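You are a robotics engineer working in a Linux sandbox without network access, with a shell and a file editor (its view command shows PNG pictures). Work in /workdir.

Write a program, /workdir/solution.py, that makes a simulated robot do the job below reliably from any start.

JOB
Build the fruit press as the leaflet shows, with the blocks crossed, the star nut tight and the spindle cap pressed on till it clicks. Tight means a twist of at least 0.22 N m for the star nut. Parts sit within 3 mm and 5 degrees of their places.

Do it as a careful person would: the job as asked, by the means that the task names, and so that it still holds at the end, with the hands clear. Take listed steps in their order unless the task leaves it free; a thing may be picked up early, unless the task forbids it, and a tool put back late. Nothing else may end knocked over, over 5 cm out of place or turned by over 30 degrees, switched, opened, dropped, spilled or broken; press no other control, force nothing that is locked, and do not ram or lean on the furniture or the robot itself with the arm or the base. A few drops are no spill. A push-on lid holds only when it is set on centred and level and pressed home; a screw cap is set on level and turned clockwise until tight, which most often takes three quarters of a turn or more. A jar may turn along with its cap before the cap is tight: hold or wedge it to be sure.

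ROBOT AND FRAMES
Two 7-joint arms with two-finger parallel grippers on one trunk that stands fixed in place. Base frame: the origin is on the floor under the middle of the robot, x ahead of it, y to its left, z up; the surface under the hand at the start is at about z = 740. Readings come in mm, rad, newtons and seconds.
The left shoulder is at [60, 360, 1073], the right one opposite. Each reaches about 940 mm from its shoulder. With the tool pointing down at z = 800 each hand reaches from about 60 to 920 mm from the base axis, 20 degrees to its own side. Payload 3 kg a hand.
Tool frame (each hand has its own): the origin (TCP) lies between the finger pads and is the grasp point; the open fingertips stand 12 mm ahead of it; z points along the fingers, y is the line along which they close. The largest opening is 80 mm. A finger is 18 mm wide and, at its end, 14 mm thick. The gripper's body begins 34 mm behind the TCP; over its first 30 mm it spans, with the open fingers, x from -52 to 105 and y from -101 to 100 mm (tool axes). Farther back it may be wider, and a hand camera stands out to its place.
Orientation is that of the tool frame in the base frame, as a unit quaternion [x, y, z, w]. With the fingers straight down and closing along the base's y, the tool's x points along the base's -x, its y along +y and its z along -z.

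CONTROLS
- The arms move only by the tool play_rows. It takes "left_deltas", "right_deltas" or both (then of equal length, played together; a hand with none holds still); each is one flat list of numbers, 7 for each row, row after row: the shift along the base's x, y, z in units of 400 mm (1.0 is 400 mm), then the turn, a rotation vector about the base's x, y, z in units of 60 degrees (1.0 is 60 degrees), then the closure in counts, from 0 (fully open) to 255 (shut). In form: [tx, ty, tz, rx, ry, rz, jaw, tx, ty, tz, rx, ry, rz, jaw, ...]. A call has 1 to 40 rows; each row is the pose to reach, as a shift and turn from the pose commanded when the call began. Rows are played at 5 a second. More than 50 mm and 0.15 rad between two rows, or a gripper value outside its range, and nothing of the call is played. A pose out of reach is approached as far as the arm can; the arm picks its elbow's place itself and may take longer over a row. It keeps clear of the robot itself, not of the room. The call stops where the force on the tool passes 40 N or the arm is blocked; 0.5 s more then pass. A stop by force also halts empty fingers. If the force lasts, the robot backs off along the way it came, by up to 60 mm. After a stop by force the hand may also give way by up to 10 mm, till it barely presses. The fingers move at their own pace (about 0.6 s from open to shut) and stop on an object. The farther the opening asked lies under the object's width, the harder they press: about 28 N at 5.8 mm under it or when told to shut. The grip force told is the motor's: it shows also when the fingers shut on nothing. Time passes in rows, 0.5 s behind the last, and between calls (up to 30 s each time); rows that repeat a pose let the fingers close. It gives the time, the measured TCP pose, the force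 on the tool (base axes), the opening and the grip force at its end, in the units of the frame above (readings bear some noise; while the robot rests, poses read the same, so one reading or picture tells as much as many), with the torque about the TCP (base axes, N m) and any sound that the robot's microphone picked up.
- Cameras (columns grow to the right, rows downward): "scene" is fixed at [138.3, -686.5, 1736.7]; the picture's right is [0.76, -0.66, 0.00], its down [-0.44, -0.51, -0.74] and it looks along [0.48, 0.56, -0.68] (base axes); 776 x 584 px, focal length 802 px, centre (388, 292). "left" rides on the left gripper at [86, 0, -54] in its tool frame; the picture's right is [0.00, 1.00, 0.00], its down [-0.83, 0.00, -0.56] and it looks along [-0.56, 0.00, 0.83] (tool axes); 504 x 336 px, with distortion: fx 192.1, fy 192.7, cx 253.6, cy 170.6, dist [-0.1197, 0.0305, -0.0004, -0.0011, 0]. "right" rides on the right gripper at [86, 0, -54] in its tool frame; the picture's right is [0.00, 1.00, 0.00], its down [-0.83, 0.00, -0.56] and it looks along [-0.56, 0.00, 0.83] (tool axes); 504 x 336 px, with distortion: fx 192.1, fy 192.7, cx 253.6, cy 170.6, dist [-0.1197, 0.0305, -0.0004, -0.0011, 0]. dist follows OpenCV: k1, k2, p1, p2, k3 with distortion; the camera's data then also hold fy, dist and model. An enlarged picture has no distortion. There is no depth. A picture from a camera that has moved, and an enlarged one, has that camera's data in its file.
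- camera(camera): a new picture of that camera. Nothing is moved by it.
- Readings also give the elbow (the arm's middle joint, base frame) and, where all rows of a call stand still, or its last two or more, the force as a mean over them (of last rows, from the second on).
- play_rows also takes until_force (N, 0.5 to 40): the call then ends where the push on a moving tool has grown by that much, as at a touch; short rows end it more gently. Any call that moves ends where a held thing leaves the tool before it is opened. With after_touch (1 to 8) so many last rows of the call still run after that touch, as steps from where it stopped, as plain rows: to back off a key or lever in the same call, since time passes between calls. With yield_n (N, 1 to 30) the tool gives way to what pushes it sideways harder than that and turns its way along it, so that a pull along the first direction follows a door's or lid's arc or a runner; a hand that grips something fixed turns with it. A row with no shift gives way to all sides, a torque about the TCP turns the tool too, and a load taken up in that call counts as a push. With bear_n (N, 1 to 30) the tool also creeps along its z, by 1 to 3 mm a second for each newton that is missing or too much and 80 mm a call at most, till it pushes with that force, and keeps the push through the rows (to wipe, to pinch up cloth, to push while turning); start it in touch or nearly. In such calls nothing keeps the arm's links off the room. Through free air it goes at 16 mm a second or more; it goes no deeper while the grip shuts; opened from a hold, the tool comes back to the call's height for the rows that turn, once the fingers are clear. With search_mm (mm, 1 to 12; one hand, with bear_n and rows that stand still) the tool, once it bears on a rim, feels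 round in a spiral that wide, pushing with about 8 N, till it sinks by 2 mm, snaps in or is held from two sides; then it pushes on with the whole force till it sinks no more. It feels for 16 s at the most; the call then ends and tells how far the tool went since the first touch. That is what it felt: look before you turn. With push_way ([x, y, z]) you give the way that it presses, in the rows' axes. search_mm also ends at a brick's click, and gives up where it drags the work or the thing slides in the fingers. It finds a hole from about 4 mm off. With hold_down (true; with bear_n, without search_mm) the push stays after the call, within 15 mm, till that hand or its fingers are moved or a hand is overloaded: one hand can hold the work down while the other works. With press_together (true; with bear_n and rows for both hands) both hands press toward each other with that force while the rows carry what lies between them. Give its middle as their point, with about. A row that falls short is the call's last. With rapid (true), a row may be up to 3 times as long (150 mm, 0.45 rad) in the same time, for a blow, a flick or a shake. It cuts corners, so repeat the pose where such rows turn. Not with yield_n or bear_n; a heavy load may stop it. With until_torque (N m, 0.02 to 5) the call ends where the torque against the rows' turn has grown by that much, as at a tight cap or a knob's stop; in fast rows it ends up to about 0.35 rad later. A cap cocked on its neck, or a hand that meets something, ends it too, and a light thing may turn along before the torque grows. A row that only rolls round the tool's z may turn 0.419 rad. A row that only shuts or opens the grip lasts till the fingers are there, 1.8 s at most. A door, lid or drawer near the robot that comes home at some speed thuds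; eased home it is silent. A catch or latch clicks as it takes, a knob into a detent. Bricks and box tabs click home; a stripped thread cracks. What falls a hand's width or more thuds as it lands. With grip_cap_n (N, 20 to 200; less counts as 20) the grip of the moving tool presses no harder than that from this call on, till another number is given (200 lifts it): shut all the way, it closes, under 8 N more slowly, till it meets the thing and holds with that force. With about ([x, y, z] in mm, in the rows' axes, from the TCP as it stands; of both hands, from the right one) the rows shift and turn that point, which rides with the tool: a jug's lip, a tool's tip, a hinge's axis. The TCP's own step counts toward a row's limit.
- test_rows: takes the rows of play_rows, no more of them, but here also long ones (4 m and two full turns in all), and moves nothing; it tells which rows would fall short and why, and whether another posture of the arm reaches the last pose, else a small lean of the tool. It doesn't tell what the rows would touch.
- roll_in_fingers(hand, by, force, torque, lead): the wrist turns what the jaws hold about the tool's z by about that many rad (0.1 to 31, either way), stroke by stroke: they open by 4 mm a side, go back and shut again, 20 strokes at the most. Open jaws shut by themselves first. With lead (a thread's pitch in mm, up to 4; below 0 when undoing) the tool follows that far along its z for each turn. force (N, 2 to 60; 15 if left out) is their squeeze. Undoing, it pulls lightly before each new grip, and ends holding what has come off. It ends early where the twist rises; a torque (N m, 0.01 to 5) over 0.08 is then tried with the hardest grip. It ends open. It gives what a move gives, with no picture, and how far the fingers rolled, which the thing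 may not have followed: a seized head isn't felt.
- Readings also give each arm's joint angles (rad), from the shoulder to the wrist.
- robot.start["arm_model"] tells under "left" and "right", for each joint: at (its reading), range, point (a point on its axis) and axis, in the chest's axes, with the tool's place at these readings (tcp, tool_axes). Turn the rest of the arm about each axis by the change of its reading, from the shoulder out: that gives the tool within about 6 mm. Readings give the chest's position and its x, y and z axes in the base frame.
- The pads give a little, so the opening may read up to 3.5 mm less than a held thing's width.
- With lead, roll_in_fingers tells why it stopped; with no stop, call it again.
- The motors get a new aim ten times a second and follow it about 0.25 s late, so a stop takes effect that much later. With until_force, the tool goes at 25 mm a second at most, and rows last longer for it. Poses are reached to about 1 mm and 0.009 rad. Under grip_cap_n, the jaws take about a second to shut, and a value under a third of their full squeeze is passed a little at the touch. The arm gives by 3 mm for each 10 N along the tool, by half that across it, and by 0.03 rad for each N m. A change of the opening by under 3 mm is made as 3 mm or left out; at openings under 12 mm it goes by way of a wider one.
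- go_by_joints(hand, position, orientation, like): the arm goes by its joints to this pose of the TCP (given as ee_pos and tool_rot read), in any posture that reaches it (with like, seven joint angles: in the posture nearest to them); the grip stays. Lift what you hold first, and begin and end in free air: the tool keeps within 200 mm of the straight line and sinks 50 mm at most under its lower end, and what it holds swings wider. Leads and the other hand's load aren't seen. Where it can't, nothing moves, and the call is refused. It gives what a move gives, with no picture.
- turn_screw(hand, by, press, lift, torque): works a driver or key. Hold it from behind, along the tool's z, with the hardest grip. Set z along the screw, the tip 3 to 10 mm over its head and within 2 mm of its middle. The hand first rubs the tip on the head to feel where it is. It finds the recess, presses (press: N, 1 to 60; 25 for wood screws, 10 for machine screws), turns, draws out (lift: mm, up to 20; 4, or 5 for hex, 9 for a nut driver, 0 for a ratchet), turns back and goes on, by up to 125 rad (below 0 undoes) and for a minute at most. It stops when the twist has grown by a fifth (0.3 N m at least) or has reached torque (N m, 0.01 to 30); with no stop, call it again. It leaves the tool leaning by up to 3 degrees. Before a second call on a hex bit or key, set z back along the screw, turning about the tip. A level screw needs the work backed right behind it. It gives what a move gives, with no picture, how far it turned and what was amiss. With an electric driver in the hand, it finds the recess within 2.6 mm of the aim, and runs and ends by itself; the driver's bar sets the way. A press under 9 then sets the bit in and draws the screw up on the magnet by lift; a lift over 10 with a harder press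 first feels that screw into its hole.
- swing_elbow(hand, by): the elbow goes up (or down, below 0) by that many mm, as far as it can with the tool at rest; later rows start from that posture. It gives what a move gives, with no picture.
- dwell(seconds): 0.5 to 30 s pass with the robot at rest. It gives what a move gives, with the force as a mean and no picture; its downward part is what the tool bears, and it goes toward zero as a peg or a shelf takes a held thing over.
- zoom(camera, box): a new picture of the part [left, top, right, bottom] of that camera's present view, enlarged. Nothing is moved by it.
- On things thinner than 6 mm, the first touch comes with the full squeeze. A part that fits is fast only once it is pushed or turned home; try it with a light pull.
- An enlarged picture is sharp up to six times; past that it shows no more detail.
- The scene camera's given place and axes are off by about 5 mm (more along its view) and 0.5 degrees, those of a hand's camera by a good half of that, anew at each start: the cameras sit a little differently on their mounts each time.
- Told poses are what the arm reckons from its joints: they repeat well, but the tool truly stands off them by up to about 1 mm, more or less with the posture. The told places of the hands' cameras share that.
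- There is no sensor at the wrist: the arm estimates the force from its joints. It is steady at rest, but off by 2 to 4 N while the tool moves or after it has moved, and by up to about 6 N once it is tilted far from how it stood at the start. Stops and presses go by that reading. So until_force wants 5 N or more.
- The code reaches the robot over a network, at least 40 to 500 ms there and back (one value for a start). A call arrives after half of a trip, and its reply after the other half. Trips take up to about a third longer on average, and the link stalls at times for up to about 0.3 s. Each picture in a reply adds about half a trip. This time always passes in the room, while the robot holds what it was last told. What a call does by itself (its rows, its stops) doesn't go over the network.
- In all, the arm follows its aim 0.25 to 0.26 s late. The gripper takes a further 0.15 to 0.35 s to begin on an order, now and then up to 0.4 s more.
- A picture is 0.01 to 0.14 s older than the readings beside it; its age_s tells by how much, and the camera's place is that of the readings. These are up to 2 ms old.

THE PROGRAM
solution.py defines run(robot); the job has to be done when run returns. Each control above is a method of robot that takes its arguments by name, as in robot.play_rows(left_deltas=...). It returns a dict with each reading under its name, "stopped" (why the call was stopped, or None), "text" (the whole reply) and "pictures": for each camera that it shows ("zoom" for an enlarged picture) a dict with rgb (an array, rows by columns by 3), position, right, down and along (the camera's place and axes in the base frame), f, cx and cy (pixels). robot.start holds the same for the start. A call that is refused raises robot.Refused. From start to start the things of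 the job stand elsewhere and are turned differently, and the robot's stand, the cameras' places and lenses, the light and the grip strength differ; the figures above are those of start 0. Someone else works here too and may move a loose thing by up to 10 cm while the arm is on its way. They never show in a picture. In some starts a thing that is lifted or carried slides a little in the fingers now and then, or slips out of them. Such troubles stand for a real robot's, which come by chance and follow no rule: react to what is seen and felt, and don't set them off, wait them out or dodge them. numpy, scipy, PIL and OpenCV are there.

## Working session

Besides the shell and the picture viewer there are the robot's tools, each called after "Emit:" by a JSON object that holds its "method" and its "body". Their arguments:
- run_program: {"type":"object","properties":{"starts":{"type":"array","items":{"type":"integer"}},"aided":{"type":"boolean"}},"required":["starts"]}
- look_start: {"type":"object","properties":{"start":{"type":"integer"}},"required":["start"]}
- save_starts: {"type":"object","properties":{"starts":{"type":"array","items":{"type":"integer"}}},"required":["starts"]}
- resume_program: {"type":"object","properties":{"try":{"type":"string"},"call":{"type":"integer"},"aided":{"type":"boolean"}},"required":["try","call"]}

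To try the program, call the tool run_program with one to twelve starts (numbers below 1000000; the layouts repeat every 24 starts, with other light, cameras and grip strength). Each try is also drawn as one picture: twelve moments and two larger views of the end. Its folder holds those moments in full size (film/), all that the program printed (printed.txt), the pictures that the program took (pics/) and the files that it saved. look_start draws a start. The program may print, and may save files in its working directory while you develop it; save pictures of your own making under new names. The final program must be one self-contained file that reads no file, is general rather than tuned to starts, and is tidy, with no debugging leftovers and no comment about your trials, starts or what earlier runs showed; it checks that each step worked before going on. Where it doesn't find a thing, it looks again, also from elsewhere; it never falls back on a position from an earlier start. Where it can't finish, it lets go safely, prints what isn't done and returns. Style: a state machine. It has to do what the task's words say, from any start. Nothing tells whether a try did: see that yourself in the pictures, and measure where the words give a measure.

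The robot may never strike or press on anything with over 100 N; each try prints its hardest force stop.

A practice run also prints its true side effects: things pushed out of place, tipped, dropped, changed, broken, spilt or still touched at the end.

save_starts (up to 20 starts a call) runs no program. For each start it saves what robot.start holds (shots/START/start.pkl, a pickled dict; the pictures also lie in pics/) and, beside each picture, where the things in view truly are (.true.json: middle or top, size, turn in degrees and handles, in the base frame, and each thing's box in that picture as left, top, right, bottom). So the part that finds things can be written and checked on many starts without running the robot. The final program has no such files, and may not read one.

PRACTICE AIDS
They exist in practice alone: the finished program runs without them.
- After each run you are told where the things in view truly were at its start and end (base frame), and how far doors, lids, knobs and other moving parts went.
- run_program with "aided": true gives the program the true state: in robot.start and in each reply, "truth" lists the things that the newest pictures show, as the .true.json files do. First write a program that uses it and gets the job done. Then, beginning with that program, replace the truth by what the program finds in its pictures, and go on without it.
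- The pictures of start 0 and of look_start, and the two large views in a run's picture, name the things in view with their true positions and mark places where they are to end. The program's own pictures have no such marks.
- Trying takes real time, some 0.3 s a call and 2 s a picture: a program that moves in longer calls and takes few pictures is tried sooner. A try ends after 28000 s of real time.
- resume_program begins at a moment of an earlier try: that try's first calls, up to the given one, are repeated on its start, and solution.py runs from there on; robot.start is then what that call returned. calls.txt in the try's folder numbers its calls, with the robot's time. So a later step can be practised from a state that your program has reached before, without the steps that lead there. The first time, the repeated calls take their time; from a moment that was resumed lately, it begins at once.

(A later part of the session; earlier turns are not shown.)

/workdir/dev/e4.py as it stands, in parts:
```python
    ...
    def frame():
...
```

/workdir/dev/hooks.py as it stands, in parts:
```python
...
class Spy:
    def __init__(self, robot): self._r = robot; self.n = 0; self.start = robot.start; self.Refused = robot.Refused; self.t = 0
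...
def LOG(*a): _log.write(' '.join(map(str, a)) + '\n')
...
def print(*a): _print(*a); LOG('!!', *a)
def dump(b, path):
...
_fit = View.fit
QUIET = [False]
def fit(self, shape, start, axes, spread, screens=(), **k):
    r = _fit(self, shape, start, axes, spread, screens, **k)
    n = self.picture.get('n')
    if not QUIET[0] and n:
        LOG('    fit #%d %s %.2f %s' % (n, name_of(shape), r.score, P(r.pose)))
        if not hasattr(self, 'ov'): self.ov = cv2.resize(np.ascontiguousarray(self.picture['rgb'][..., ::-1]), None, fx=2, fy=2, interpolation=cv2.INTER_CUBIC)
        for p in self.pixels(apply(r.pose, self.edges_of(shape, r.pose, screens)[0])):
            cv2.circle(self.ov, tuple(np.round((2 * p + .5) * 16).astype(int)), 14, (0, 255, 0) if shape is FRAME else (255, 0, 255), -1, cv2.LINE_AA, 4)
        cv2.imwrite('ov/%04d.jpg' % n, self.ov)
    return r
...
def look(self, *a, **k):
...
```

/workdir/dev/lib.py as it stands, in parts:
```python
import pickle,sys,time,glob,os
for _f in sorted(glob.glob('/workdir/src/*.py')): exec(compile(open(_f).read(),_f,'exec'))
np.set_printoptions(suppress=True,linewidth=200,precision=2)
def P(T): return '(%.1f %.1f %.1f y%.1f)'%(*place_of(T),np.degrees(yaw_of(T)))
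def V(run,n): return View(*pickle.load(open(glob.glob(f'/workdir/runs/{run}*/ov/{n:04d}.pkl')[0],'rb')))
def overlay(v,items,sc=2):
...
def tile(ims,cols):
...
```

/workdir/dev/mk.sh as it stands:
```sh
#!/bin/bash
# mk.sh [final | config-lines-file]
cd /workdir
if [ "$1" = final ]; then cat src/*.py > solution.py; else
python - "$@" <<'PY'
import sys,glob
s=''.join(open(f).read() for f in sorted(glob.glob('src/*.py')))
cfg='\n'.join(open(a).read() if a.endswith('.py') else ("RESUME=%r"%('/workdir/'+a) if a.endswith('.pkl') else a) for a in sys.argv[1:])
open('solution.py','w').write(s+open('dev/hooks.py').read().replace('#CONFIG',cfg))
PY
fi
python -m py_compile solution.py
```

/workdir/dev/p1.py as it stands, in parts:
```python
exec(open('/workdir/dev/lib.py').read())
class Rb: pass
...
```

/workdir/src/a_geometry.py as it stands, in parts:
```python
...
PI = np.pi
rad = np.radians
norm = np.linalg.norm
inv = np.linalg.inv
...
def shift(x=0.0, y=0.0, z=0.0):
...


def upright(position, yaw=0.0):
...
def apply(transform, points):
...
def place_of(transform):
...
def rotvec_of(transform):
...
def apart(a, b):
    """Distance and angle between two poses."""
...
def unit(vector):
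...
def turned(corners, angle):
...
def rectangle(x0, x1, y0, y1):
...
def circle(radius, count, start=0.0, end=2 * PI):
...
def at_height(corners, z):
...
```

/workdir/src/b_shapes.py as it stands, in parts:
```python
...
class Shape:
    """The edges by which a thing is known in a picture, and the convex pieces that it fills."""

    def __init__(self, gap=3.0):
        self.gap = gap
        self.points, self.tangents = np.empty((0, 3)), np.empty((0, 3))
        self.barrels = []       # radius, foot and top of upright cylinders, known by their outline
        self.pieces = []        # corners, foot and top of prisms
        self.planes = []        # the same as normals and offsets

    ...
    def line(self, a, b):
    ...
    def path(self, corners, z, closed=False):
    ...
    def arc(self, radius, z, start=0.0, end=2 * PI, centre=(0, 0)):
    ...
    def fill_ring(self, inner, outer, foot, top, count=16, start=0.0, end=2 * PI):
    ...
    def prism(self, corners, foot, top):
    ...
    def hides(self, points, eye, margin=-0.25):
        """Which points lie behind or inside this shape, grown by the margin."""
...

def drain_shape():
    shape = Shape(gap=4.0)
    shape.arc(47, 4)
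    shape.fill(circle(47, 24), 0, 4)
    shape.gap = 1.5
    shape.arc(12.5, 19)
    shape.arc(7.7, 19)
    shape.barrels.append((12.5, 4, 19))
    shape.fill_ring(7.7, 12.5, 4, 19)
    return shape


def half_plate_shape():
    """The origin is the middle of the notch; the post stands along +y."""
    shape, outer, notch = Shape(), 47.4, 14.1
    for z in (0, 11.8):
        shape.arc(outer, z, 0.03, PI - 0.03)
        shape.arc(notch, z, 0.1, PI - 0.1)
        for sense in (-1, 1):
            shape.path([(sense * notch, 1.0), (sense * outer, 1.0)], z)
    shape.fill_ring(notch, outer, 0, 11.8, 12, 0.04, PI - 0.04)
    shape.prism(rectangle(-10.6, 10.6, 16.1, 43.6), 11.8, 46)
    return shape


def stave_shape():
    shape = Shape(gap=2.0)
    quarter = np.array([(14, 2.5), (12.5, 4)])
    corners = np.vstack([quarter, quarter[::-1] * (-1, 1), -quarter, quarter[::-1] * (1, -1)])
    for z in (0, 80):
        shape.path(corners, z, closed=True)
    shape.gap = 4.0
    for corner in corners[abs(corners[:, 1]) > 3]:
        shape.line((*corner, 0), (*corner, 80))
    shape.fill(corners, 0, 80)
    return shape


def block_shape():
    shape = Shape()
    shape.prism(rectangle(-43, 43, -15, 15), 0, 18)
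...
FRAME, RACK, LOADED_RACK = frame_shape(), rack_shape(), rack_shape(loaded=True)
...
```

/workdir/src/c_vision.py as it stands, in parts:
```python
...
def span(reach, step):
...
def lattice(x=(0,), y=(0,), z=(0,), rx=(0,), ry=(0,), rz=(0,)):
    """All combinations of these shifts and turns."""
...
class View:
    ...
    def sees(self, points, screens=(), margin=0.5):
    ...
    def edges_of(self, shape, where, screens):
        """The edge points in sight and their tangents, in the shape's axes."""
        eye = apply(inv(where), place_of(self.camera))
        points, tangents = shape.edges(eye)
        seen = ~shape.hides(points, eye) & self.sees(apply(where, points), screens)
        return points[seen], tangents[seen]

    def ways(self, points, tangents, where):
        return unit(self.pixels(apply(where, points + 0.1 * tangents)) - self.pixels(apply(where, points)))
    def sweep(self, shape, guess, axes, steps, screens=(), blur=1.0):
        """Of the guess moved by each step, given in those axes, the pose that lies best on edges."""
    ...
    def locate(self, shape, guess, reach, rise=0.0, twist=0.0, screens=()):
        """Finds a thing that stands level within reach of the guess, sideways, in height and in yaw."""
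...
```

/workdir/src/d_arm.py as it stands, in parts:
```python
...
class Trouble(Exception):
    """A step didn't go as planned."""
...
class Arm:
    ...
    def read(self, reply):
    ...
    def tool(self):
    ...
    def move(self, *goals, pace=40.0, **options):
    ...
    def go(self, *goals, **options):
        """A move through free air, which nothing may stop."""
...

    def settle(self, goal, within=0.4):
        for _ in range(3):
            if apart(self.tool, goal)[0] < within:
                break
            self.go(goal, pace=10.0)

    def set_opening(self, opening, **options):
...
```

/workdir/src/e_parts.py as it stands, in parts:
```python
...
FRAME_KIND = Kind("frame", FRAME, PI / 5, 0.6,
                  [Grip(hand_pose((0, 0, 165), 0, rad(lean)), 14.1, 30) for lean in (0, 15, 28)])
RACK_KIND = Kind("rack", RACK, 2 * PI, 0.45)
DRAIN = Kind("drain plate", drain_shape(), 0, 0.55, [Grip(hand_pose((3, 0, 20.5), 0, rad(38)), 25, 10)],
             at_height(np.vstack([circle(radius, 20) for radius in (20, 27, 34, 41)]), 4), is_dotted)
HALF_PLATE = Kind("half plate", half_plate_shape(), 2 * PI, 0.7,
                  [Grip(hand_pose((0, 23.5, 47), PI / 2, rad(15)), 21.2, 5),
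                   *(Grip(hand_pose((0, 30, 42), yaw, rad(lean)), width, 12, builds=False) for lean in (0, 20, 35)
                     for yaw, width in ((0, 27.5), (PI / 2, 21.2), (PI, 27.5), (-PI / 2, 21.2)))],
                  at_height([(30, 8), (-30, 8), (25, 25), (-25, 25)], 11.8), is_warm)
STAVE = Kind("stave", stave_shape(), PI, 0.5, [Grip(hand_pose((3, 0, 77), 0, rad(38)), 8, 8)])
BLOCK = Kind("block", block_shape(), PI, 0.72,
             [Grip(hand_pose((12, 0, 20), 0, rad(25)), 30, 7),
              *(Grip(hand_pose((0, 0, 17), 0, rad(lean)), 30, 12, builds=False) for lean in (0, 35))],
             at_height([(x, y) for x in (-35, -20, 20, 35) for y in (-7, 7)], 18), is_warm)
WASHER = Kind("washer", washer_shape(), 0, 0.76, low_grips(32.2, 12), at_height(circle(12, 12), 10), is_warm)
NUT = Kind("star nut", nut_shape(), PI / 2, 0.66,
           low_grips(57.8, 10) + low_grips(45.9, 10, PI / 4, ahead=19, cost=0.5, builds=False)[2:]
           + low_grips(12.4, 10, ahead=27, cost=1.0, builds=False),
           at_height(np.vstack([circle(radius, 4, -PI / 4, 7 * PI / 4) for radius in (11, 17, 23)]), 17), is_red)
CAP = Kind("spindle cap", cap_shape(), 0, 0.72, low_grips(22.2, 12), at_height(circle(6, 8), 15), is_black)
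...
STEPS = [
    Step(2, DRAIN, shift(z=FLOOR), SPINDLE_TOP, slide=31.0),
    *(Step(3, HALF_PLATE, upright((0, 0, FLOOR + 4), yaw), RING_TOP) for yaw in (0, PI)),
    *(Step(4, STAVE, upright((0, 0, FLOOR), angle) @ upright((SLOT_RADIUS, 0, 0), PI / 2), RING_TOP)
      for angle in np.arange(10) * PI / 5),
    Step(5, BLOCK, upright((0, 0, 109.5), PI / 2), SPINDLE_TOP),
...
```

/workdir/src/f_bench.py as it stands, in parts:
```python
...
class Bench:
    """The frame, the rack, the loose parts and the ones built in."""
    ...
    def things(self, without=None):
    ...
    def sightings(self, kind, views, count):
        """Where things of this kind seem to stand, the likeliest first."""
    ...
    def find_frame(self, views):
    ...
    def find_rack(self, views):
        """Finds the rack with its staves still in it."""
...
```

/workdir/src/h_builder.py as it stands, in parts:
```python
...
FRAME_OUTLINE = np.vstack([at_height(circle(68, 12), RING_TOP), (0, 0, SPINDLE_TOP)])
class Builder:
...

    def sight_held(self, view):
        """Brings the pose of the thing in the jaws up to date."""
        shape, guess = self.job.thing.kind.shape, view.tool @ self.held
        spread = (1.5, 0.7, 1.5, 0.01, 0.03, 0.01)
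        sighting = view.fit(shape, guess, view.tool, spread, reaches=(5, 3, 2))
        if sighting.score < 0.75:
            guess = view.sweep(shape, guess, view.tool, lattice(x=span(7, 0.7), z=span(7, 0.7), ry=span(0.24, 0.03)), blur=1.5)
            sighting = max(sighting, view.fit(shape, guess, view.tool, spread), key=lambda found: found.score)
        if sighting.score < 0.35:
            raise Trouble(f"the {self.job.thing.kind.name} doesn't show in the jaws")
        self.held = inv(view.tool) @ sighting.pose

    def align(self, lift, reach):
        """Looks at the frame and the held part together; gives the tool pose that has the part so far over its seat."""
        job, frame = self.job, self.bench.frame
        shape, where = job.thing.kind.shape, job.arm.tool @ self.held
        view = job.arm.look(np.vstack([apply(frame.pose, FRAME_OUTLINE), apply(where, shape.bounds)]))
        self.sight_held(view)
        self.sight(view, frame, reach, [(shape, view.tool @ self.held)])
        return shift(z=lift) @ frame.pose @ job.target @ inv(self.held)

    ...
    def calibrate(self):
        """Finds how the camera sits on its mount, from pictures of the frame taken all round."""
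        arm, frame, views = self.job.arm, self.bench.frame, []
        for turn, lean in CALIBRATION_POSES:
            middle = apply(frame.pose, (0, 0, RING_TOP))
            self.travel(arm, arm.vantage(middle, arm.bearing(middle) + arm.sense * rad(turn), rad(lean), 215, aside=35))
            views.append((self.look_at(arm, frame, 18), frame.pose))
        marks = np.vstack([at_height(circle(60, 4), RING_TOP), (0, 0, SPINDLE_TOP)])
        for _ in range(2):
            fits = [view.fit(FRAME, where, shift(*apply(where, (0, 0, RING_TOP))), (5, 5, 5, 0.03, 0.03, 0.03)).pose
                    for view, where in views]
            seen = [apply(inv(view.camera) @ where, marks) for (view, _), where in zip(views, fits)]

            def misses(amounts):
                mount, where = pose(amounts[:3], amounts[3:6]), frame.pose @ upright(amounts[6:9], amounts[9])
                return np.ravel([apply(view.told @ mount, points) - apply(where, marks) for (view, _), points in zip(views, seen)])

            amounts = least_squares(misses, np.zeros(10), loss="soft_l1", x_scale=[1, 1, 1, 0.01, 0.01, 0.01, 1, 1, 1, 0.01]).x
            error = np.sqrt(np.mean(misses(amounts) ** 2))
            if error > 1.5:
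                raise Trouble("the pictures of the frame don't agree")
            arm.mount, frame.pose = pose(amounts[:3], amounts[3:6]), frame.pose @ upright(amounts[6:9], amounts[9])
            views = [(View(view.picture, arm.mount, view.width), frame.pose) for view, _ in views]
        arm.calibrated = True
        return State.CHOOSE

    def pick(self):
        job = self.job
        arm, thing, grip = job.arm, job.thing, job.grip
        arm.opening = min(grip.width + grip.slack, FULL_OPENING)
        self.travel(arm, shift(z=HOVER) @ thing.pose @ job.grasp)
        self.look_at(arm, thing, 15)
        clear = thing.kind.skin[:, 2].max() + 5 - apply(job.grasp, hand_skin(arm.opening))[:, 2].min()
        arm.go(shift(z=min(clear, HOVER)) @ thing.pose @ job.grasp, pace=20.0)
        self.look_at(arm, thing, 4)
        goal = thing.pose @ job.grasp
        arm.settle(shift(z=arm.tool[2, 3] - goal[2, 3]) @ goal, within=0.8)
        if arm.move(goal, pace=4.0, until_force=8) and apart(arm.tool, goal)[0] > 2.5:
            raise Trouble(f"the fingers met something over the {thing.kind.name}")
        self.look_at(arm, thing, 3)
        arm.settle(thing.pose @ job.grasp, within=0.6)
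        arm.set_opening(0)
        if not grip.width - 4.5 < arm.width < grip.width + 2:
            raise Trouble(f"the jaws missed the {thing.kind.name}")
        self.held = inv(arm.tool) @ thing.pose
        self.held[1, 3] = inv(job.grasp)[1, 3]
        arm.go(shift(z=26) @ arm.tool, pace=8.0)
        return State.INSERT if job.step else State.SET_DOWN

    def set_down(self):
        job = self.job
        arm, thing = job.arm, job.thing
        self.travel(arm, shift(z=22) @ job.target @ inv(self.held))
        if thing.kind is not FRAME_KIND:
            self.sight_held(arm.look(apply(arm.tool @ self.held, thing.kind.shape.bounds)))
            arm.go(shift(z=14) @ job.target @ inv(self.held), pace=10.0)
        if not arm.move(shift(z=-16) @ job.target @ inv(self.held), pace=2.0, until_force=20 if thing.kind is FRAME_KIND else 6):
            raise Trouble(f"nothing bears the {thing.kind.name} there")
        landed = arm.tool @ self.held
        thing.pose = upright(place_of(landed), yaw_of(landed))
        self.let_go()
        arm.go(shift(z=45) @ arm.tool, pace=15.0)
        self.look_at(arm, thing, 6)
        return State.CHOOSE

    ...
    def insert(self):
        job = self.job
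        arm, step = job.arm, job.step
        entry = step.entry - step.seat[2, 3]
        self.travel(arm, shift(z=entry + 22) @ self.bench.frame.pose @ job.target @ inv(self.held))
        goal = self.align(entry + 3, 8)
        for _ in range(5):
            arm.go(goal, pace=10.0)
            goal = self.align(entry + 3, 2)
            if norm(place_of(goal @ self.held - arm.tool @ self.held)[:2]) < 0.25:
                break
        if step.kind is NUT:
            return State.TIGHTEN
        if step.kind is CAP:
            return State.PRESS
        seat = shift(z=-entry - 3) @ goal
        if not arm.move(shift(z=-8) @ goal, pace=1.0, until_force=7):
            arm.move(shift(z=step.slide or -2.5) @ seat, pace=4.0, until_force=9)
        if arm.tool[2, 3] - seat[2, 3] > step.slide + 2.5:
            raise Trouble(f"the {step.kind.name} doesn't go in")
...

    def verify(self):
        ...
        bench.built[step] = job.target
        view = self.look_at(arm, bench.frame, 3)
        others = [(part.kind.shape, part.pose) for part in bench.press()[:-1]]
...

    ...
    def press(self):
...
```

```bash
cd /workdir; cat > dev/ed.py <<'EOF'
def ed(f,*pairs):
    import glob
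    p=glob.glob('/workdir/src/'+f+'_*.py')[0];s=open(p).read()
    for a,b in zip(pairs[::2],pairs[1::2]):
        assert s.count(a)==1,(s.count(a),a)
        s=s.replace(a,b)
    open(p,'w').write(s)
def method(f,name,text):
    """replace a def (any indent) by text"""
    import glob,re
    p=glob.glob('/workdir/src/'+f+'_*.py')[0];L=open(p).read().split('\n')
    i=[k for k,l in enumerate(L) if re.match(r'\s*def '+name+r'\(',l)];assert len(i)==1,(name,i);i=i[0]
    ind=len(L[i])-len(L[i].lstrip());j=i+1
    while j<len(L) and (not L[j].strip() or len(L[j])-len(L[j].lstrip())>ind): j+=1
    while not L[j-1].strip(): j-=1
    L[i:j]=text.strip('\n').split('\n') if text.strip() else []
    open(p,'w').write('\n'.join(L))
EOF
python - <<'EOF'
exec(open('/workdir/dev/ed.py').read())
ed('b','''    def __init__(self, gap=3.0):
        self.gap = gap
''','''    def __init__(self, gap=3.0, soft=False):
        self.gap = gap
        self.soft = soft        # its edges are so round that only its outline shows clearly
''')
method('b','fill','''
    def fill(self, corners, foot, top, bevel=0.0):
        corners = np.asarray(corners, float)
        normals = unit(turned(np.roll(corners, -1, axis=0) - corners, PI / 2))
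        normals *= np.sign((corners[0] - corners.mean(0)) @ normals[0])
        offsets = (normals * corners).sum(1)
        faces = [(at_height(normals, 0), offsets), ([(0, 0, 1), (0, 0, -1)], [top, -foot])]
        if bevel:
            faces += [(at_height(normals, way) / np.sqrt(2), (offsets - bevel + way * z) / np.sqrt(2))
                      for way, z in ((1, top), (-1, foot))]
        self.pieces.append((corners, foot, top))
        self.planes.append(tuple(np.concatenate(half) for half in zip(*faces)))
''')
method('b','drain_shape','''
def drain_shape():
    shape = Shape(gap=4.0)
    shape.arc(48, 4)
    shape.fill(circle(48, 24), 0, 4)
    shape.gap = 1.5
    shape.arc(12.9, 19)
    shape.arc(7.7, 19)
    shape.barrels.append((12.9, 4, 19))
    shape.fill_ring(7.7, 12.9, 4, 19)
    return shape
''')
method('b','half_plate_shape','''
def half_plate_shape():
    """The origin is the middle of the notch; the post stands along +y."""
    shape, outer, notch, thick = Shape(), 47.9, 14.4, 11.9
    for z in (0, thick):
        shape.arc(outer, z, 0.04, PI - 0.04)
        shape.arc(notch, z, 0.12, PI - 0.12)
        for sense in (-1, 1):
            shape.path([(sense * notch, 1.5), (sense * outer, 1.5)], z)
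    shape.fill_ring(notch, outer, 0, thick, 12, 0.04, PI - 0.04)
    shape.prism(rectangle(-10.9, 10.9, 16.2, 44.4), thick, 46)
    return shape
''')
method('b','stave_shape','''
def stave_shape():
    shape = Shape(gap=1.0, soft=True)
    quarter = np.array([(14, 2.5), (12.5, 4)])
    corners = np.vstack([quarter, quarter[::-1] * (-1, 1), -quarter, quarter[::-1] * (1, -1)])
    for z in (0, 80):
        shape.path(rectangle(-12.5, 12.5, -2.5, 2.5), z, closed=True)
    for z in (1.5, 78.5):
        shape.path(corners, z, closed=True)
    shape.gap = 3.0
    for corner in corners:
        shape.line((*corner, 1.5), (*corner, 78.5))
    shape.fill(corners, 0, 80, bevel=1.5)
    return shape
''')
ed('c','''        seen = ~shape.hides(points, eye) & self.sees(apply(where, points), screens)
''','''        seen = ~shape.hides(points, eye) & self.sees(apply(where, points), screens)
        if shape.soft:
            seen &= ~shape.hides(points, 2 * points - eye)
''')
ed('e',"rad(38)), 25, 10)","rad(38)), 25.4, 10)","rad(15)), 21.2, 5)","rad(15)), 21.8, 5)","((0, 27.5), (PI / 2, 21.2), (PI, 27.5), (-PI / 2, 21.2))","((0, 28.2), (PI / 2, 21.8), (PI, 28.2), (-PI / 2, 21.8))")
EOF
cat > dev/t.py <<'EOF'
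exec(open('/workdir/dev/lib.py').read())
rack=[(RACK,upright((782.5,390,750)))];ims=[]
for n,p in ((171,(820,290)),(173,(820,290)),(176,(820,290)),(190,(745,340)),(192,(745,340)),(194,(745,340))):
    v=V('013',n)
    for rise in (8,0):
        r=v.locate(STAVE.shape,upright((*p,750)),6,rise,.05,rack);print(n,rise,P(r.pose),'%.2f'%r.score)
    ims.append(overlay(v,[(STAVE.shape,r.pose,rack)],1))
for run,n in (('013',200),('013',202),('013',208),('014',200),('014',205),('014',279)):
    v=V(run,n);h=inv(STAVE.grips[0].tool)@shift(z=5)
    g=v.sweep(STAVE.shape,v.tool@h,v.tool,lattice(x=span(4,.4),y=span(.8,.2),z=span(4,.4),ry=span(.06,.01)),blur=1.5)
    r=v.fit(STAVE.shape,g,v.tool,(3,1,3,.02,.1,.02));q=inv(v.tool@h)@r.pose
    print(run,n,'%.2f'%r.score,'tip',apply(q,(0,0,0)),'top',apply(q,(0,0,80))-(0,0,80));ims.append(overlay(v,[(STAVE.shape,r.pose,())],1))
tile(ims,3)
EOF
python dev/t.py
```

```text
171 8 (820.3 287.1 751.8 y-0.3) 0.99
171 0 (819.8 287.1 750.0 y-0.5) 1.00
173 8 (817.6 286.8 738.4 y-0.2) 0.81
173 0 (820.4 287.3 750.0 y0.1) 0.77
176 8 (817.8 286.7 742.4 y-0.1) 0.91
176 0 (820.0 287.3 750.0 y0.3) 0.79
190 8 (745.5 337.4 752.8 y-0.3) 0.99
190 0 (745.1 337.2 750.0 y0.8) 0.85
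192 8 (745.2 337.6 752.1 y-0.3) 0.96
192 0 (745.1 337.6 750.0 y-0.4) 0.84
194 8 (742.9 337.0 741.7 y-0.2) 0.70
194 0 (745.3 337.5 750.0 y0.2) 0.78
013 200 0.88 tip [-3.22  0.13  2.02] top [ 0.02 -0.25  1.95]
013 202 0.89 tip [-0.42 -0.59  2.34] top [-0.07 -0.38  2.34]
013 208 0.97 tip [ 0.14 -0.28  1.57] top [-0.23 -0.28  1.57]
014 200 0.93 tip [-0.06 -0.32  2.32] top [ 0.14 -0.33  2.32]
014 205 0.91 tip [-0.04 -0.32  2.32] top [ 0.13 -0.36  2.32]
014 279 0.90 tip [-0.54 -0.42  2.4 ] top [ 0.2  -0.35  2.4 ]
```

View /workdir/dev/m.png

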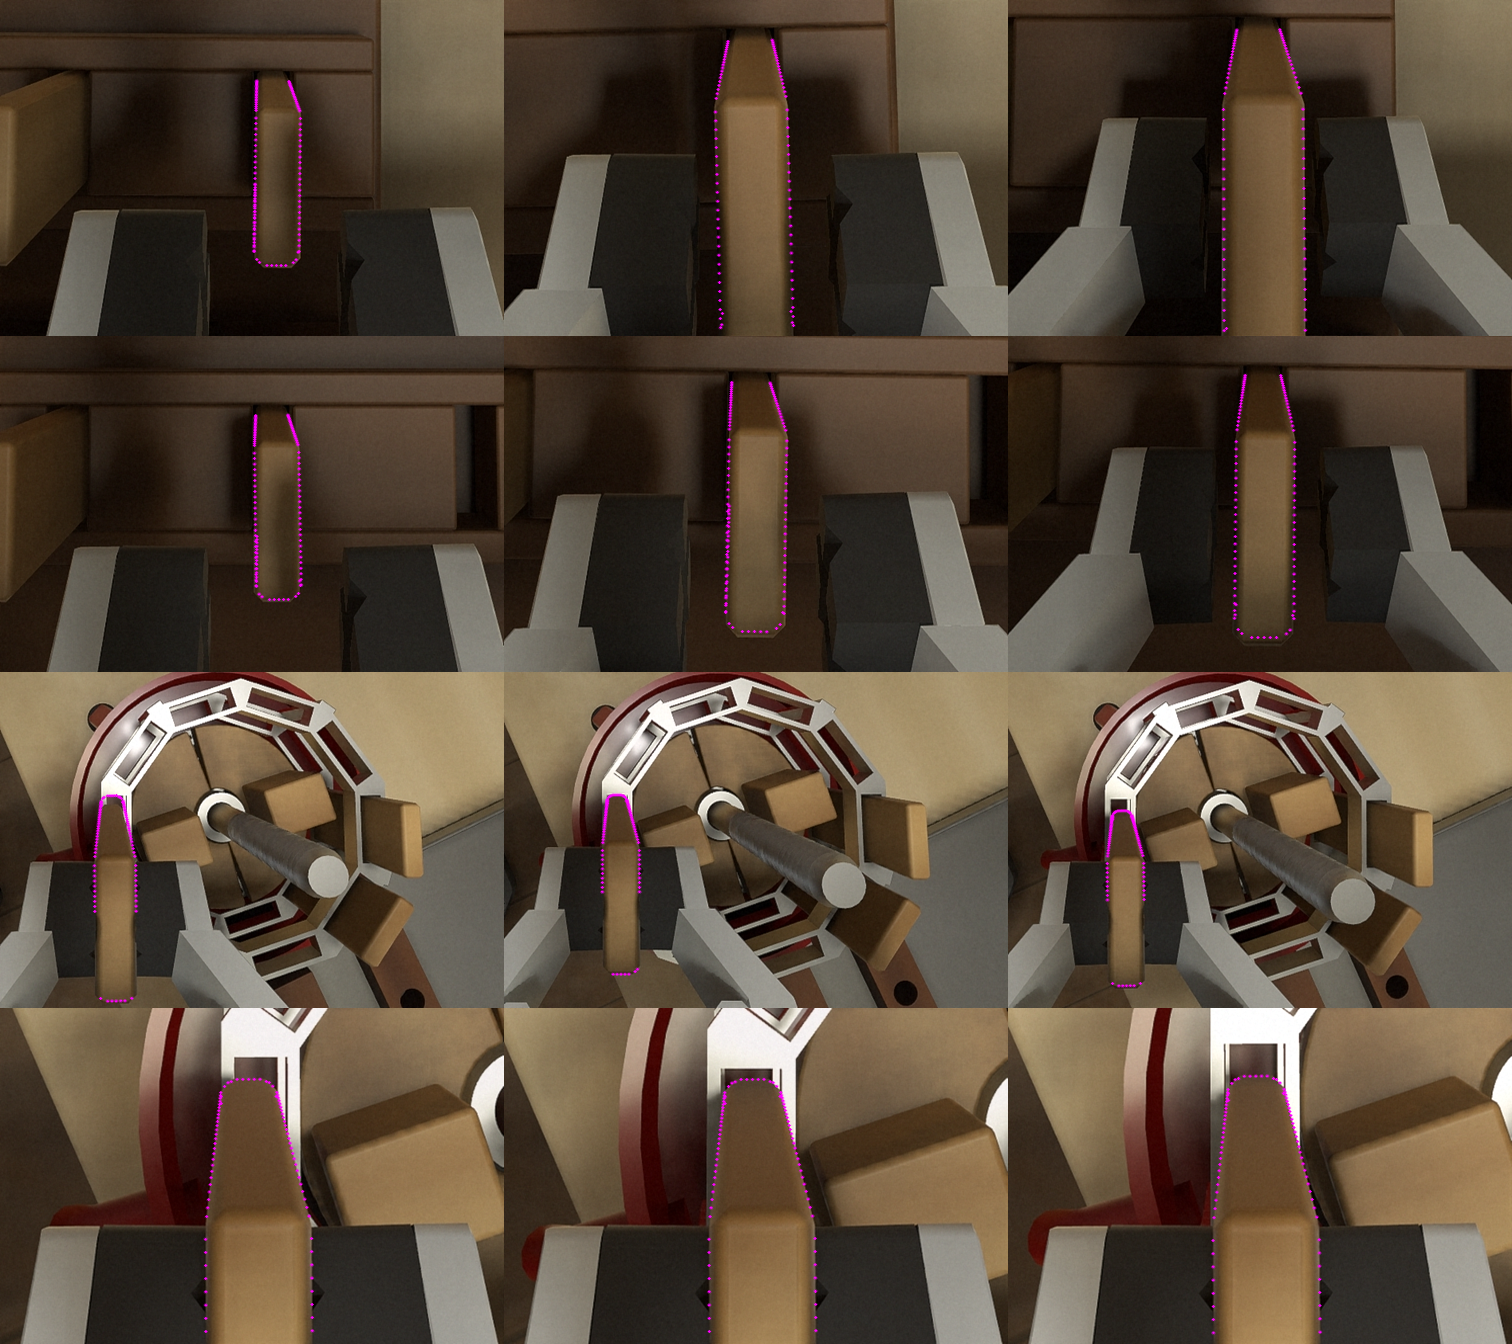

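```bash
cd /workdir; python - <<'EOF'
exec(open('/workdir/dev/ed.py').read())
ed('b',"quarter = np.array([(14, 2.5), (12.5, 4)])","quarter = np.array([(14.05, 2.55), (12.55, 4.05)])")
method('h','sight','''
    def sight(self, view, thing, reach, rise, screens=()):
        """Brings the pose of a standing thing up to date."""
        kind, bench = thing.kind, self.bench
        hidden_by = [(other.kind.shape, other.pose) for other in bench.things()
                     if other is not thing and not self.holds(other) and apart(other.pose, thing.pose)[0] < 220]
        twist = min(0.2, reach / 50) if kind.period else 0.0
        sighting = view.locate(kind.shape, thing.pose, reach, rise, twist, [*hidden_by, *screens])
        if sighting.score < 0.75 * kind.least:
            raise Trouble(f"the {kind.name} is not where it was")
        thing.pose = sighting.pose

    def holds(self, thing):
        return self.held is not None and thing is self.job.thing
''')
method('h','look_at','''
    def look_at(self, arm, thing, reach, rise):
        outline = FRAME_OUTLINE if thing.kind is FRAME_KIND else thing.kind.shape.bounds
        points = apply(thing.pose, outline)
        view = arm.look(np.vstack([points + reach + 3, points - reach - 3]))
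        self.sight(view, thing, reach, rise)
        return view
''')
method('h','sight_held','''
    def sight_held(self, view):
        """Brings the pose of the thing in the jaws up to date, if it has slid."""
        kind, guess = self.job.thing.kind, view.tool @ self.held
        screens = [(part.kind.shape, part.pose) for part in self.bench.press()]
        kept = view.fit(kind.shape, guess, view.tool, (0.7, 0.5, 0.7, 0.005, 0.01, 0.005), screens)
        guess = view.sweep(kind.shape, guess, view.tool, lattice(x=span(7, 0.7), z=span(7, 0.7), ry=span(0.24, 0.03)), screens, 1.5)
        slid = view.fit(kind.shape, guess, view.tool, (1.5, 0.7, 1.5, 0.01, 0.03, 0.01), screens)
        if max(kept.score, slid.score) < 0.35:
            raise Trouble(f"the {kind.name} doesn't show in the jaws")
        if slid.score > kept.score + 0.15:
            self.held = inv(view.tool) @ slid.pose
''')
ed('h','self.sight(view, frame, reach, [(shape','self.sight(view, frame, reach, 2, [(shape','self.look_at(arm, frame, 18)','self.look_at(arm, frame, 18, 10)',
'self.look_at(arm, thing, 15)','self.look_at(arm, thing, 15, 0 if thing.kind is STAVE else 10)','self.look_at(arm, thing, 4)','self.look_at(arm, thing, 4, 0 if thing.kind is STAVE else 2)',
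'self.look_at(arm, thing, 3)','self.look_at(arm, thing, 3, 0 if thing.kind is STAVE else 1)','self.look_at(arm, thing, 6)','self.look_at(arm, thing, 6, 4)','self.look_at(arm, bench.frame, 3)','self.look_at(arm, bench.frame, 3, 2)',
'''        for _ in range(5):
            arm.go(goal, pace=10.0)
            goal = self.align(entry + 3, 2)
            if norm(place_of(goal @ self.held - arm.tool @ self.held)[:2]) < 0.25:
                break
''','''        arm.go(goal, pace=10.0)
        goal = self.align(entry + 3, 2)
        arm.settle(goal, within=0.6)
''','''        if not arm.move(shift(z=-8) @ goal, pace=1.0, until_force=7):''','''        if not arm.move(shift(z=-8) @ goal, pace=1.0, until_force=9):''')
ed('d','''    def settle(self, goal, within=0.4):
        for _ in range(3):
            if apart(self.tool, goal)[0] < within:
                break
            self.go(goal, pace=10.0)
''','''    def settle(self, goal, within):
        for _ in range(3):
            if norm(place_of(self.tool - goal) * (1, 1, 0.5)) < within:
                break
            self.go(goal, pace=10.0)
''')
s=open('/workdir/dev/hooks.py').read()
s=s.replace("r.score, P(r.pose)))","r.score, P(r.pose)), *(['d', (place_of(r.pose) - place_of(HELD[0] if HELD else start)).round(1), np.degrees(rotvec_of(inv(HELD[0] if HELD else start) @ r.pose)).round(1)] if HELD else []))")
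s=s.replace("QUIET = [False]","""QUIET = [False]; HELD = []
_sh = Builder.sight_held
def sight_held(self, view, *a, **k):
    HELD.append(view.tool @ self.held); h = self.held
    pickle.dump((self.job.thing.kind.name, self.held, self.bench.frame.pose, [(STEPS.index(s), p) for s, p in self.bench.built.items()]), open('ov/%04d.held' % view.picture['n'], 'wb'))
    try: return _sh(self, view, *a, **k)
    finally:
        HELD.clear()
        if self.held is not h: LOG('!! SLID', P(inv(h) @ self.held))
Builder.sight_held = sight_held""")
open('/workdir/dev/hooks.py','w').write(s)
EOF
dev/mk.sh
```

```text
(no output)
```

Emit:
{"method": "run_program", "body": {"starts": [0,5]}}

```text
start 0: the program ran to its end; ended at 190 s after 86 calls; force stops 0; side effects: press half2 is still touched; picture: runs/015_start0/film.png
truly, at the start (base frame, mm): fruit press frame middle [744.0, 91.0, 833.0], turned -83.0 degrees; press stave middle [820.0, 490.0, 790.0], turned 0.0 degrees; press stave middle [820.0, 440.0, 790.0], turned 0.0 degrees; press stave middle [820.0, 390.0, 790.0], turned 0.0 degrees; press stave middle [820.0, 340.0, 790.0], turned 0.0 degrees; press stave middle [820.0, 290.0, 790.0], turned 0.0 degrees; press stave middle [745.0, 490.0, 790.0], turned 0.0 degrees; press stave middle [745.0, 440.0, 790.0], turned 0.0 degrees; press stave middle [745.0, 390.0, 790.0], turned 0.0 degrees; press stave middle [745.0, 340.0, 790.0], turned 0.0 degrees; press stave middle [745.0, 290.0, 790.0], turned 0.0 degrees; drain plate middle [800.0, -113.0, 753.0], turned -90.0 degrees; half plate middle [829.0, -240.0, 767.0], turned -90.0 degrees; press block middle [700.0, -113.0, 753.0], turned -90.0 degrees; half plate middle [749.0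, -240.0, 767.0], turned -90.0 degrees; press block middle [635.0, -113.0, 753.0], turned -90.0 degrees
truly, at the end (base frame, mm): fruit press frame middle [624.0, 54.0, 833.0], turned -97.0 degrees; press stave middle [820.0, 490.0, 790.0], turned 0.0 degrees; press stave middle [820.0, 440.0, 790.0], turned 0.0 degrees; press stave middle [820.0, 390.0, 790.0], turned 0.0 degrees; press stave middle [820.0, 340.0, 790.0], turned 0.0 degrees; press stave middle [820.0, 290.0, 790.0], turned 0.0 degrees; press stave middle [745.0, 490.0, 790.0], turned 0.0 degrees; press stave middle [745.0, 440.0, 790.0], turned 0.0 degrees; press stave middle [745.0, 390.0, 790.0], turned 0.0 degrees; press stave middle [745.0, 340.0, 790.0], turned 0.0 degrees; press stave middle [745.0, 290.0, 790.0], turned 0.0 degrees; drain plate middle [630.0, 53.0, 809.0], turned -82.0 degrees; half plate middle [829.0, -240.0, 767.0], turned -90.0 degrees; press block middle [700.0, -113.0, 753.0], turned -90.0 degrees; half plate middle [606.0, 57.0, 827.0], turned 83.0 degrees; press block middle [635.0, -113.0, 753.0], turned -90.0 degrees
insert: the half plate doesn't go in
built 1 calls 86 t 189.5

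start 5: the program ran to its end; ended at 68 s after 29 calls; force stops 0; side effects: none; picture: runs/015_start5/film.png
truly, at the start (base frame, mm): fruit press frame middle [745.0, -32.0, 833.0], turned -94.0 degrees; press stave middle [820.0, 340.0, 790.0], turned 0.0 degrees; press stave middle [820.0, 290.0, 790.0], turned 0.0 degrees; press stave middle [820.0, 240.0, 790.0], turned 0.0 degrees; press stave middle [820.0, 190.0, 790.0], turned 0.0 degrees; press stave middle [820.0, 140.0, 790.0], turned 0.0 degrees; press stave middle [745.0, 340.0, 790.0], turned 0.0 degrees; press stave middle [745.0, 290.0, 790.0], turned 0.0 degrees; press stave middle [745.0, 240.0, 790.0], turned 0.0 degrees; press stave middle [745.0, 190.0, 790.0], turned 0.0 degrees; press stave middle [745.0, 140.0, 790.0], turned 0.0 degrees; drain plate middle [805.0, -261.0, 753.0], turned -88.0 degrees; half plate middle [840.0, -387.0, 767.0], turned -88.0 degrees; press block middle [705.0, -265.0, 753.0], turned -88.0 degrees; half plate middle [760.0, -390.0, 767.0], turned -88.0 degrees; press block middle [640.0, -268.0, 753.0], turned -88.0 degrees
truly, at the end (base frame, mm): fruit press frame middle [745.0, -32.0, 833.0], turned -94.0 degrees; press stave middle [820.0, 340.0, 790.0], turned 0.0 degrees; press stave middle [820.0, 290.0, 790.0], turned 0.0 degrees; press stave middle [820.0, 240.0, 790.0], turned 0.0 degrees; press stave middle [820.0, 190.0, 790.0], turned 0.0 degrees; press stave middle [820.0, 140.0, 790.0], turned 0.0 degrees; press stave middle [745.0, 340.0, 790.0], turned 0.0 degrees; press stave middle [745.0, 290.0, 790.0], turned 0.0 degrees; press stave middle [745.0, 240.0, 790.0], turned 0.0 degrees; press stave middle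 [745.0, 190.0, 790.0], turned 0.0 degrees; press stave middle [745.0, 140.0, 790.0], turned 0.0 degrees; drain plate middle [805.0, -261.0, 753.0], turned -88.0 degrees; half plate middle [840.0, -387.0, 767.0], turned -88.0 degrees; press block middle [705.0, -265.0, 753.0], turned -88.0 degrees; half plate middle [760.0, -390.0, 767.0], turned -88.0 degrees; press block middle [640.0, -268.0, 753.0], turned -88.0 degrees
survey: not all parts are in sight
built 0 calls 29 t 68.4
```

```bash
cd /workdir; tail -14 runs/015_start0/log.txt | cut -c1-170; ls runs/015_start5/ov | tr '\n' ' '; cat > dev/t.py <<'EOF'
exec(open('/workdir/dev/lib.py').read())
ns=[int(os.path.basename(f)[:4]) for f in sorted(glob.glob('/workdir/runs/015_start5/ov/*.pkl'))]
Vs=[V('015_start5',n) for n in ns]
b=Bench();b.find_frame(Vs[:4]);b.find_rack(Vs[:4])
for k in (WASHER,NUT,CAP):
    l=k.least;k.least=.4
    print(k.name,[(P(s.pose),round(s.score,2)) for s in b.sightings(k,[Vs[i] for i in (0,1,4,5,6,7)],6)[:5]]);k.least=l
tile([overlay(Vs[i],[],1) for i in (0,1,4,6)],2)
EOF
python dev/t.py
```

```text
== INSERT #79 t173 cpu36
  #80 t179 r rows 29  -> [612.1, 44.0, 988.1] F[-0.1, 0.3, -0.4] T[0.2, -0.04, -0.14] w21.4 g28  
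  #81 t181 r rows 5  -> [606.1, 56.8, 924.0] F[-0.4, 0.1, -1.1] T[0.06, -0.09, -0.14] w21.4 g28  
    fit #82 half 0.73 (627.7 54.8 876.8|0.5 0.3 83.8) d [-0.3  0.4 -0.4] [ 0.4 -0.1  0.2]
    fit #82 half 0.68 (627.3 54.8 876.5|0.7 0.6 83.6) d [-0.7  0.5 -0.7] [ 0.7 -0.  -0. ]
    fit #82 frame 0.98 (628.3 53.8 740.5|-0.0 -0.0 -96.6)
  #83 t183 r rows 4  -> [606.8, 56.6, 903.8] F[-0.5, -0.5, 0.5] T[0.17, -0.05, -0.06] w21.4 g28  
    fit #84 half 0.80 (628.4 54.6 856.3|0.2 0.4 83.5) d [-0.2  0.4 -0.3] [ 0.3  0.1 -0.1]
    fit #84 half 0.78 (628.2 54.7 856.1|0.7 0.8 83.3) d [-0.4  0.5 -0.5] [ 0.9  0.1 -0.2]
    fit #84 frame 0.93 (628.5 54.0 740.7|-0.0 -0.0 -96.6)
  #85 t186 r rows 9 {'until_force': 9} -> [606.3, 56.3, 895.9] F[-0.6, -1.0, -0.3] T[0.23, -0.05, -0.09] w21.4 g28  
  #86 t190 r rows 13 {'until_force': 9} -> [607.2, 56.4, 855.7] F[-0.3, 0.0, 0.5] T[0.22, -0.07, -0.06] w21.1 g28 row 13 (right hand): the force on the tool changed by as
!! insert: the half plate doesn't go in
== RECOVER #86 t190 cpu37
0004.pkl 0006.pkl 0009.pkl 0011.pkl 0014.pkl 0016.pkl 0018.pkl 0020.pkl 0023.pkl 0025.pkl 0027.pkl 0029.pkl washer [('(551.2 282.7 742.0 y-0.0)', 0.99), ('(550.9 281.9 742.0 y-0.0)', 0.99), ('(550.8 282.2 742.0 y0.0)', 0.97), ('(551.3 282.1 742.0 y0.0)', 0.96), ('(625.6 412.3 742.0 y-0.0)', 0.74)]
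star nut [('(631.0 116.6 742.0 y29.4)', 0.86), ('(630.3 119.2 742.0 y29.6)', 0.56)]
spindle cap [('(621.8 414.3 742.0 y0.0)', 1.0), ('(621.7 414.3 742.0 y0.0)', 1.0), ('(622.1 414.2 742.0 y0.0)', 0.96), ('(622.2 414.7 742.0 y0.0)', 0.95), ('(816.6 307.6 742.0 y-0.0)', 0.45)]
```

View /workdir/dev/m.png

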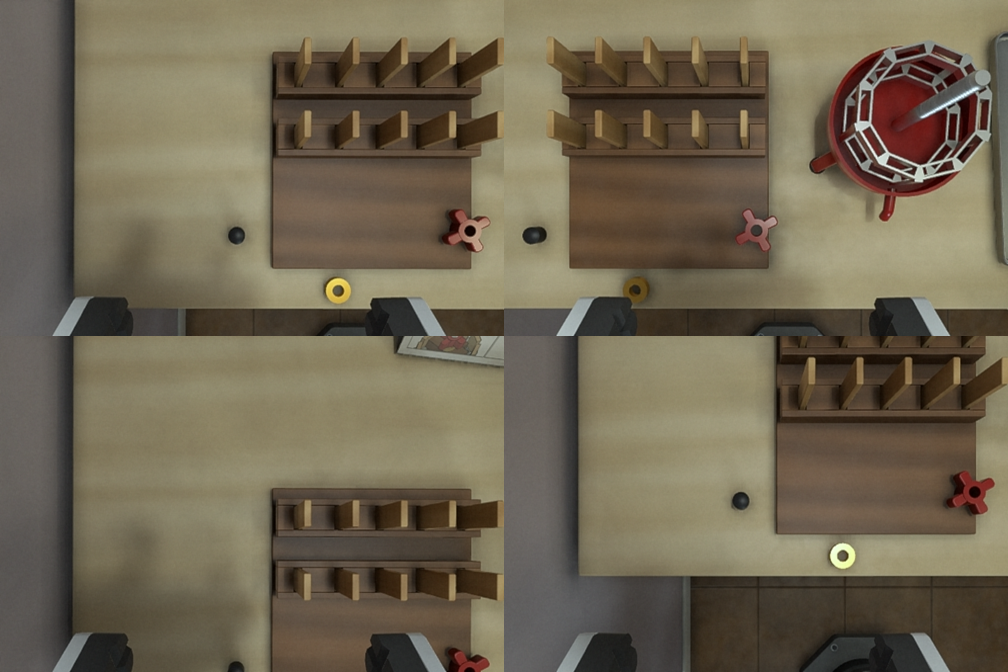

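```bash
cd /workdir; grep -A14 "PICK.*half" runs/015_start0/log.txt | cut -c1-150; cat > dev/t.py <<'EOF'
exec(open('/workdir/dev/lib.py').read())
ns=[int(os.path.basename(f)[:4]) for f in sorted(glob.glob('/workdir/runs/015_start5/ov/*.pkl'))]
Vs=[V('015_start5',n) for n in ns]
b=Bench();b.find_frame(Vs[:4]);b.find_rack(Vs[:4]);print(P(b.rack.pose))
for k in (DRAIN,HALF_PLATE,BLOCK):
    l=k.least;k.least=.4;k.tint=None
    print(k.name,[(P(s.pose),round(s.score,2)) for s in b.sightings(k,Vs[2:4],6)[:5]]);k.least=l
F=upright((628.1,54.5,740.8),rad(-96.5));v=V('013',106)
r=v.locate(HALF_PLATE.shape,F@upright((0,0,65),PI),3,6,.05,[(FRAME,F)]);print(P(r.pose),r.score)
r2=v.locate(DRAIN.shape,F@upright((0,0,60),PI),3,6,0,[(FRAME,F),(HALF_PLATE.shape,r.pose)]);print(P(r2.pose),r2.score)
tile([overlay(v,[(HALF_PLATE.shape,r.pose,[(FRAME,F)])]),overlay(Vs[3],[])],2)
EOF
python dev/t.py
```

```text
== PICK #70 t156 cpu34 half plate right grip 0 (724.6 -240.1 742.0|-0.0 -0.0 -89.1) -> (0.0 0.0 63.5|-0.0 0.0 180.0) cost 2.0
  #71 t163 r rows 28  -> [749.3, -240.1, 848.5] F[0.6, 0.1, 0.3] T[0.18, 0.11, -0.25] w26.5 g0  
    fit #72 half 0.75 (723.7 -240.1 743.2|0.0 0.0 -89.5)
  #73 t166 r rows 4  -> [748.4, -241.0, 808.1] F[0.3, 0.8, -0.3] T[0.08, 0.0, -0.09] w26.5 g0  
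    fit #74 half 0.79 (723.5 -239.8 743.6|0.0 0.0 -89.5)
  #75 t168 r rows 6 {'until_force': 8} -> [748.7, -240.1, 791.0] F[0.6, -0.5, -0.5] T[0.23, 0.03, -0.12] w26.5 g0  
    fit #76 half 0.73 (723.4 -239.9 744.2|0.0 -0.0 -89.9)
  #77 t170 r rows 2  -> [747.8, -240.7, 791.3] F[1.2, 1.2, -0.8] T[0.1, 0.15, -0.11] w26.5 g0  
  #78 t171 r rows 3  -> [748.0, -240.5, 791.3] F[1.2, 1.2, -0.7] T[0.1, 0.16, -0.11] w21.4 g28  
  #79 t173 r rows 5  -> [747.8, -240.9, 816.9] F[0.2, 0.7, -0.8] T[0.02, -0.03, -0.14] w21.4 g28  
== INSERT #79 t173 cpu36
  #80 t179 r rows 29  -> [612.1, 44.0, 988.1] F[-0.1, 0.3, -0.4] T[0.2, -0.04, -0.14] w21.4 g28  
  #81 t181 r rows 5  -> [606.1, 56.8, 924.0] F[-0.4, 0.1, -1.1] T[0.06, -0.09, -0.14] w21.4 g28  
    fit #82 half 0.73 (627.7 54.8 876.8|0.5 0.3 83.8) d [-0.3  0.4 -0.4] [ 0.4 -0.1  0.2]
    fit #82 half 0.68 (627.3 54.8 876.5|0.7 0.6 83.6) d [-0.7  0.5 -0.7] [ 0.7 -0.  -0. ]
(728.8 -395.3 750.0 y-87.5)
drain plate [('(804.3 -255.9 750.0 y-0.0)', 0.84), ('(804.4 -260.0 750.0 y0.0)', 0.78), ('(631.9 132.1 742.0 y-0.0)', 0.4)]
half plate [('(880.0 -382.8 742.0 y91.9)', 0.75), ('(612.6 -247.6 750.0 y-88.4)', 0.45), ('(672.0 -245.6 750.0 y92.3)', 0.43), ('(615.2 -281.4 750.0 y-88.3)', 0.43), ('(673.9 -295.4 750.0 y92.7)', 0.41)]
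block [('(642.4 -262.1 750.0 y92.2)', 0.96), ('(642.3 -266.6 750.0 y92.3)', 0.96), ('(705.7 -259.7 750.0 y92.4)', 0.96), ('(706.1 -264.0 750.0 y92.2)', 0.92), ('(612.7 -270.1 750.0 y92.6)', 0.59)]
(628.5 54.9 807.2 y83.6) 0.6842105263157895
(627.5 54.8 800.6 y83.5) 0.9
```

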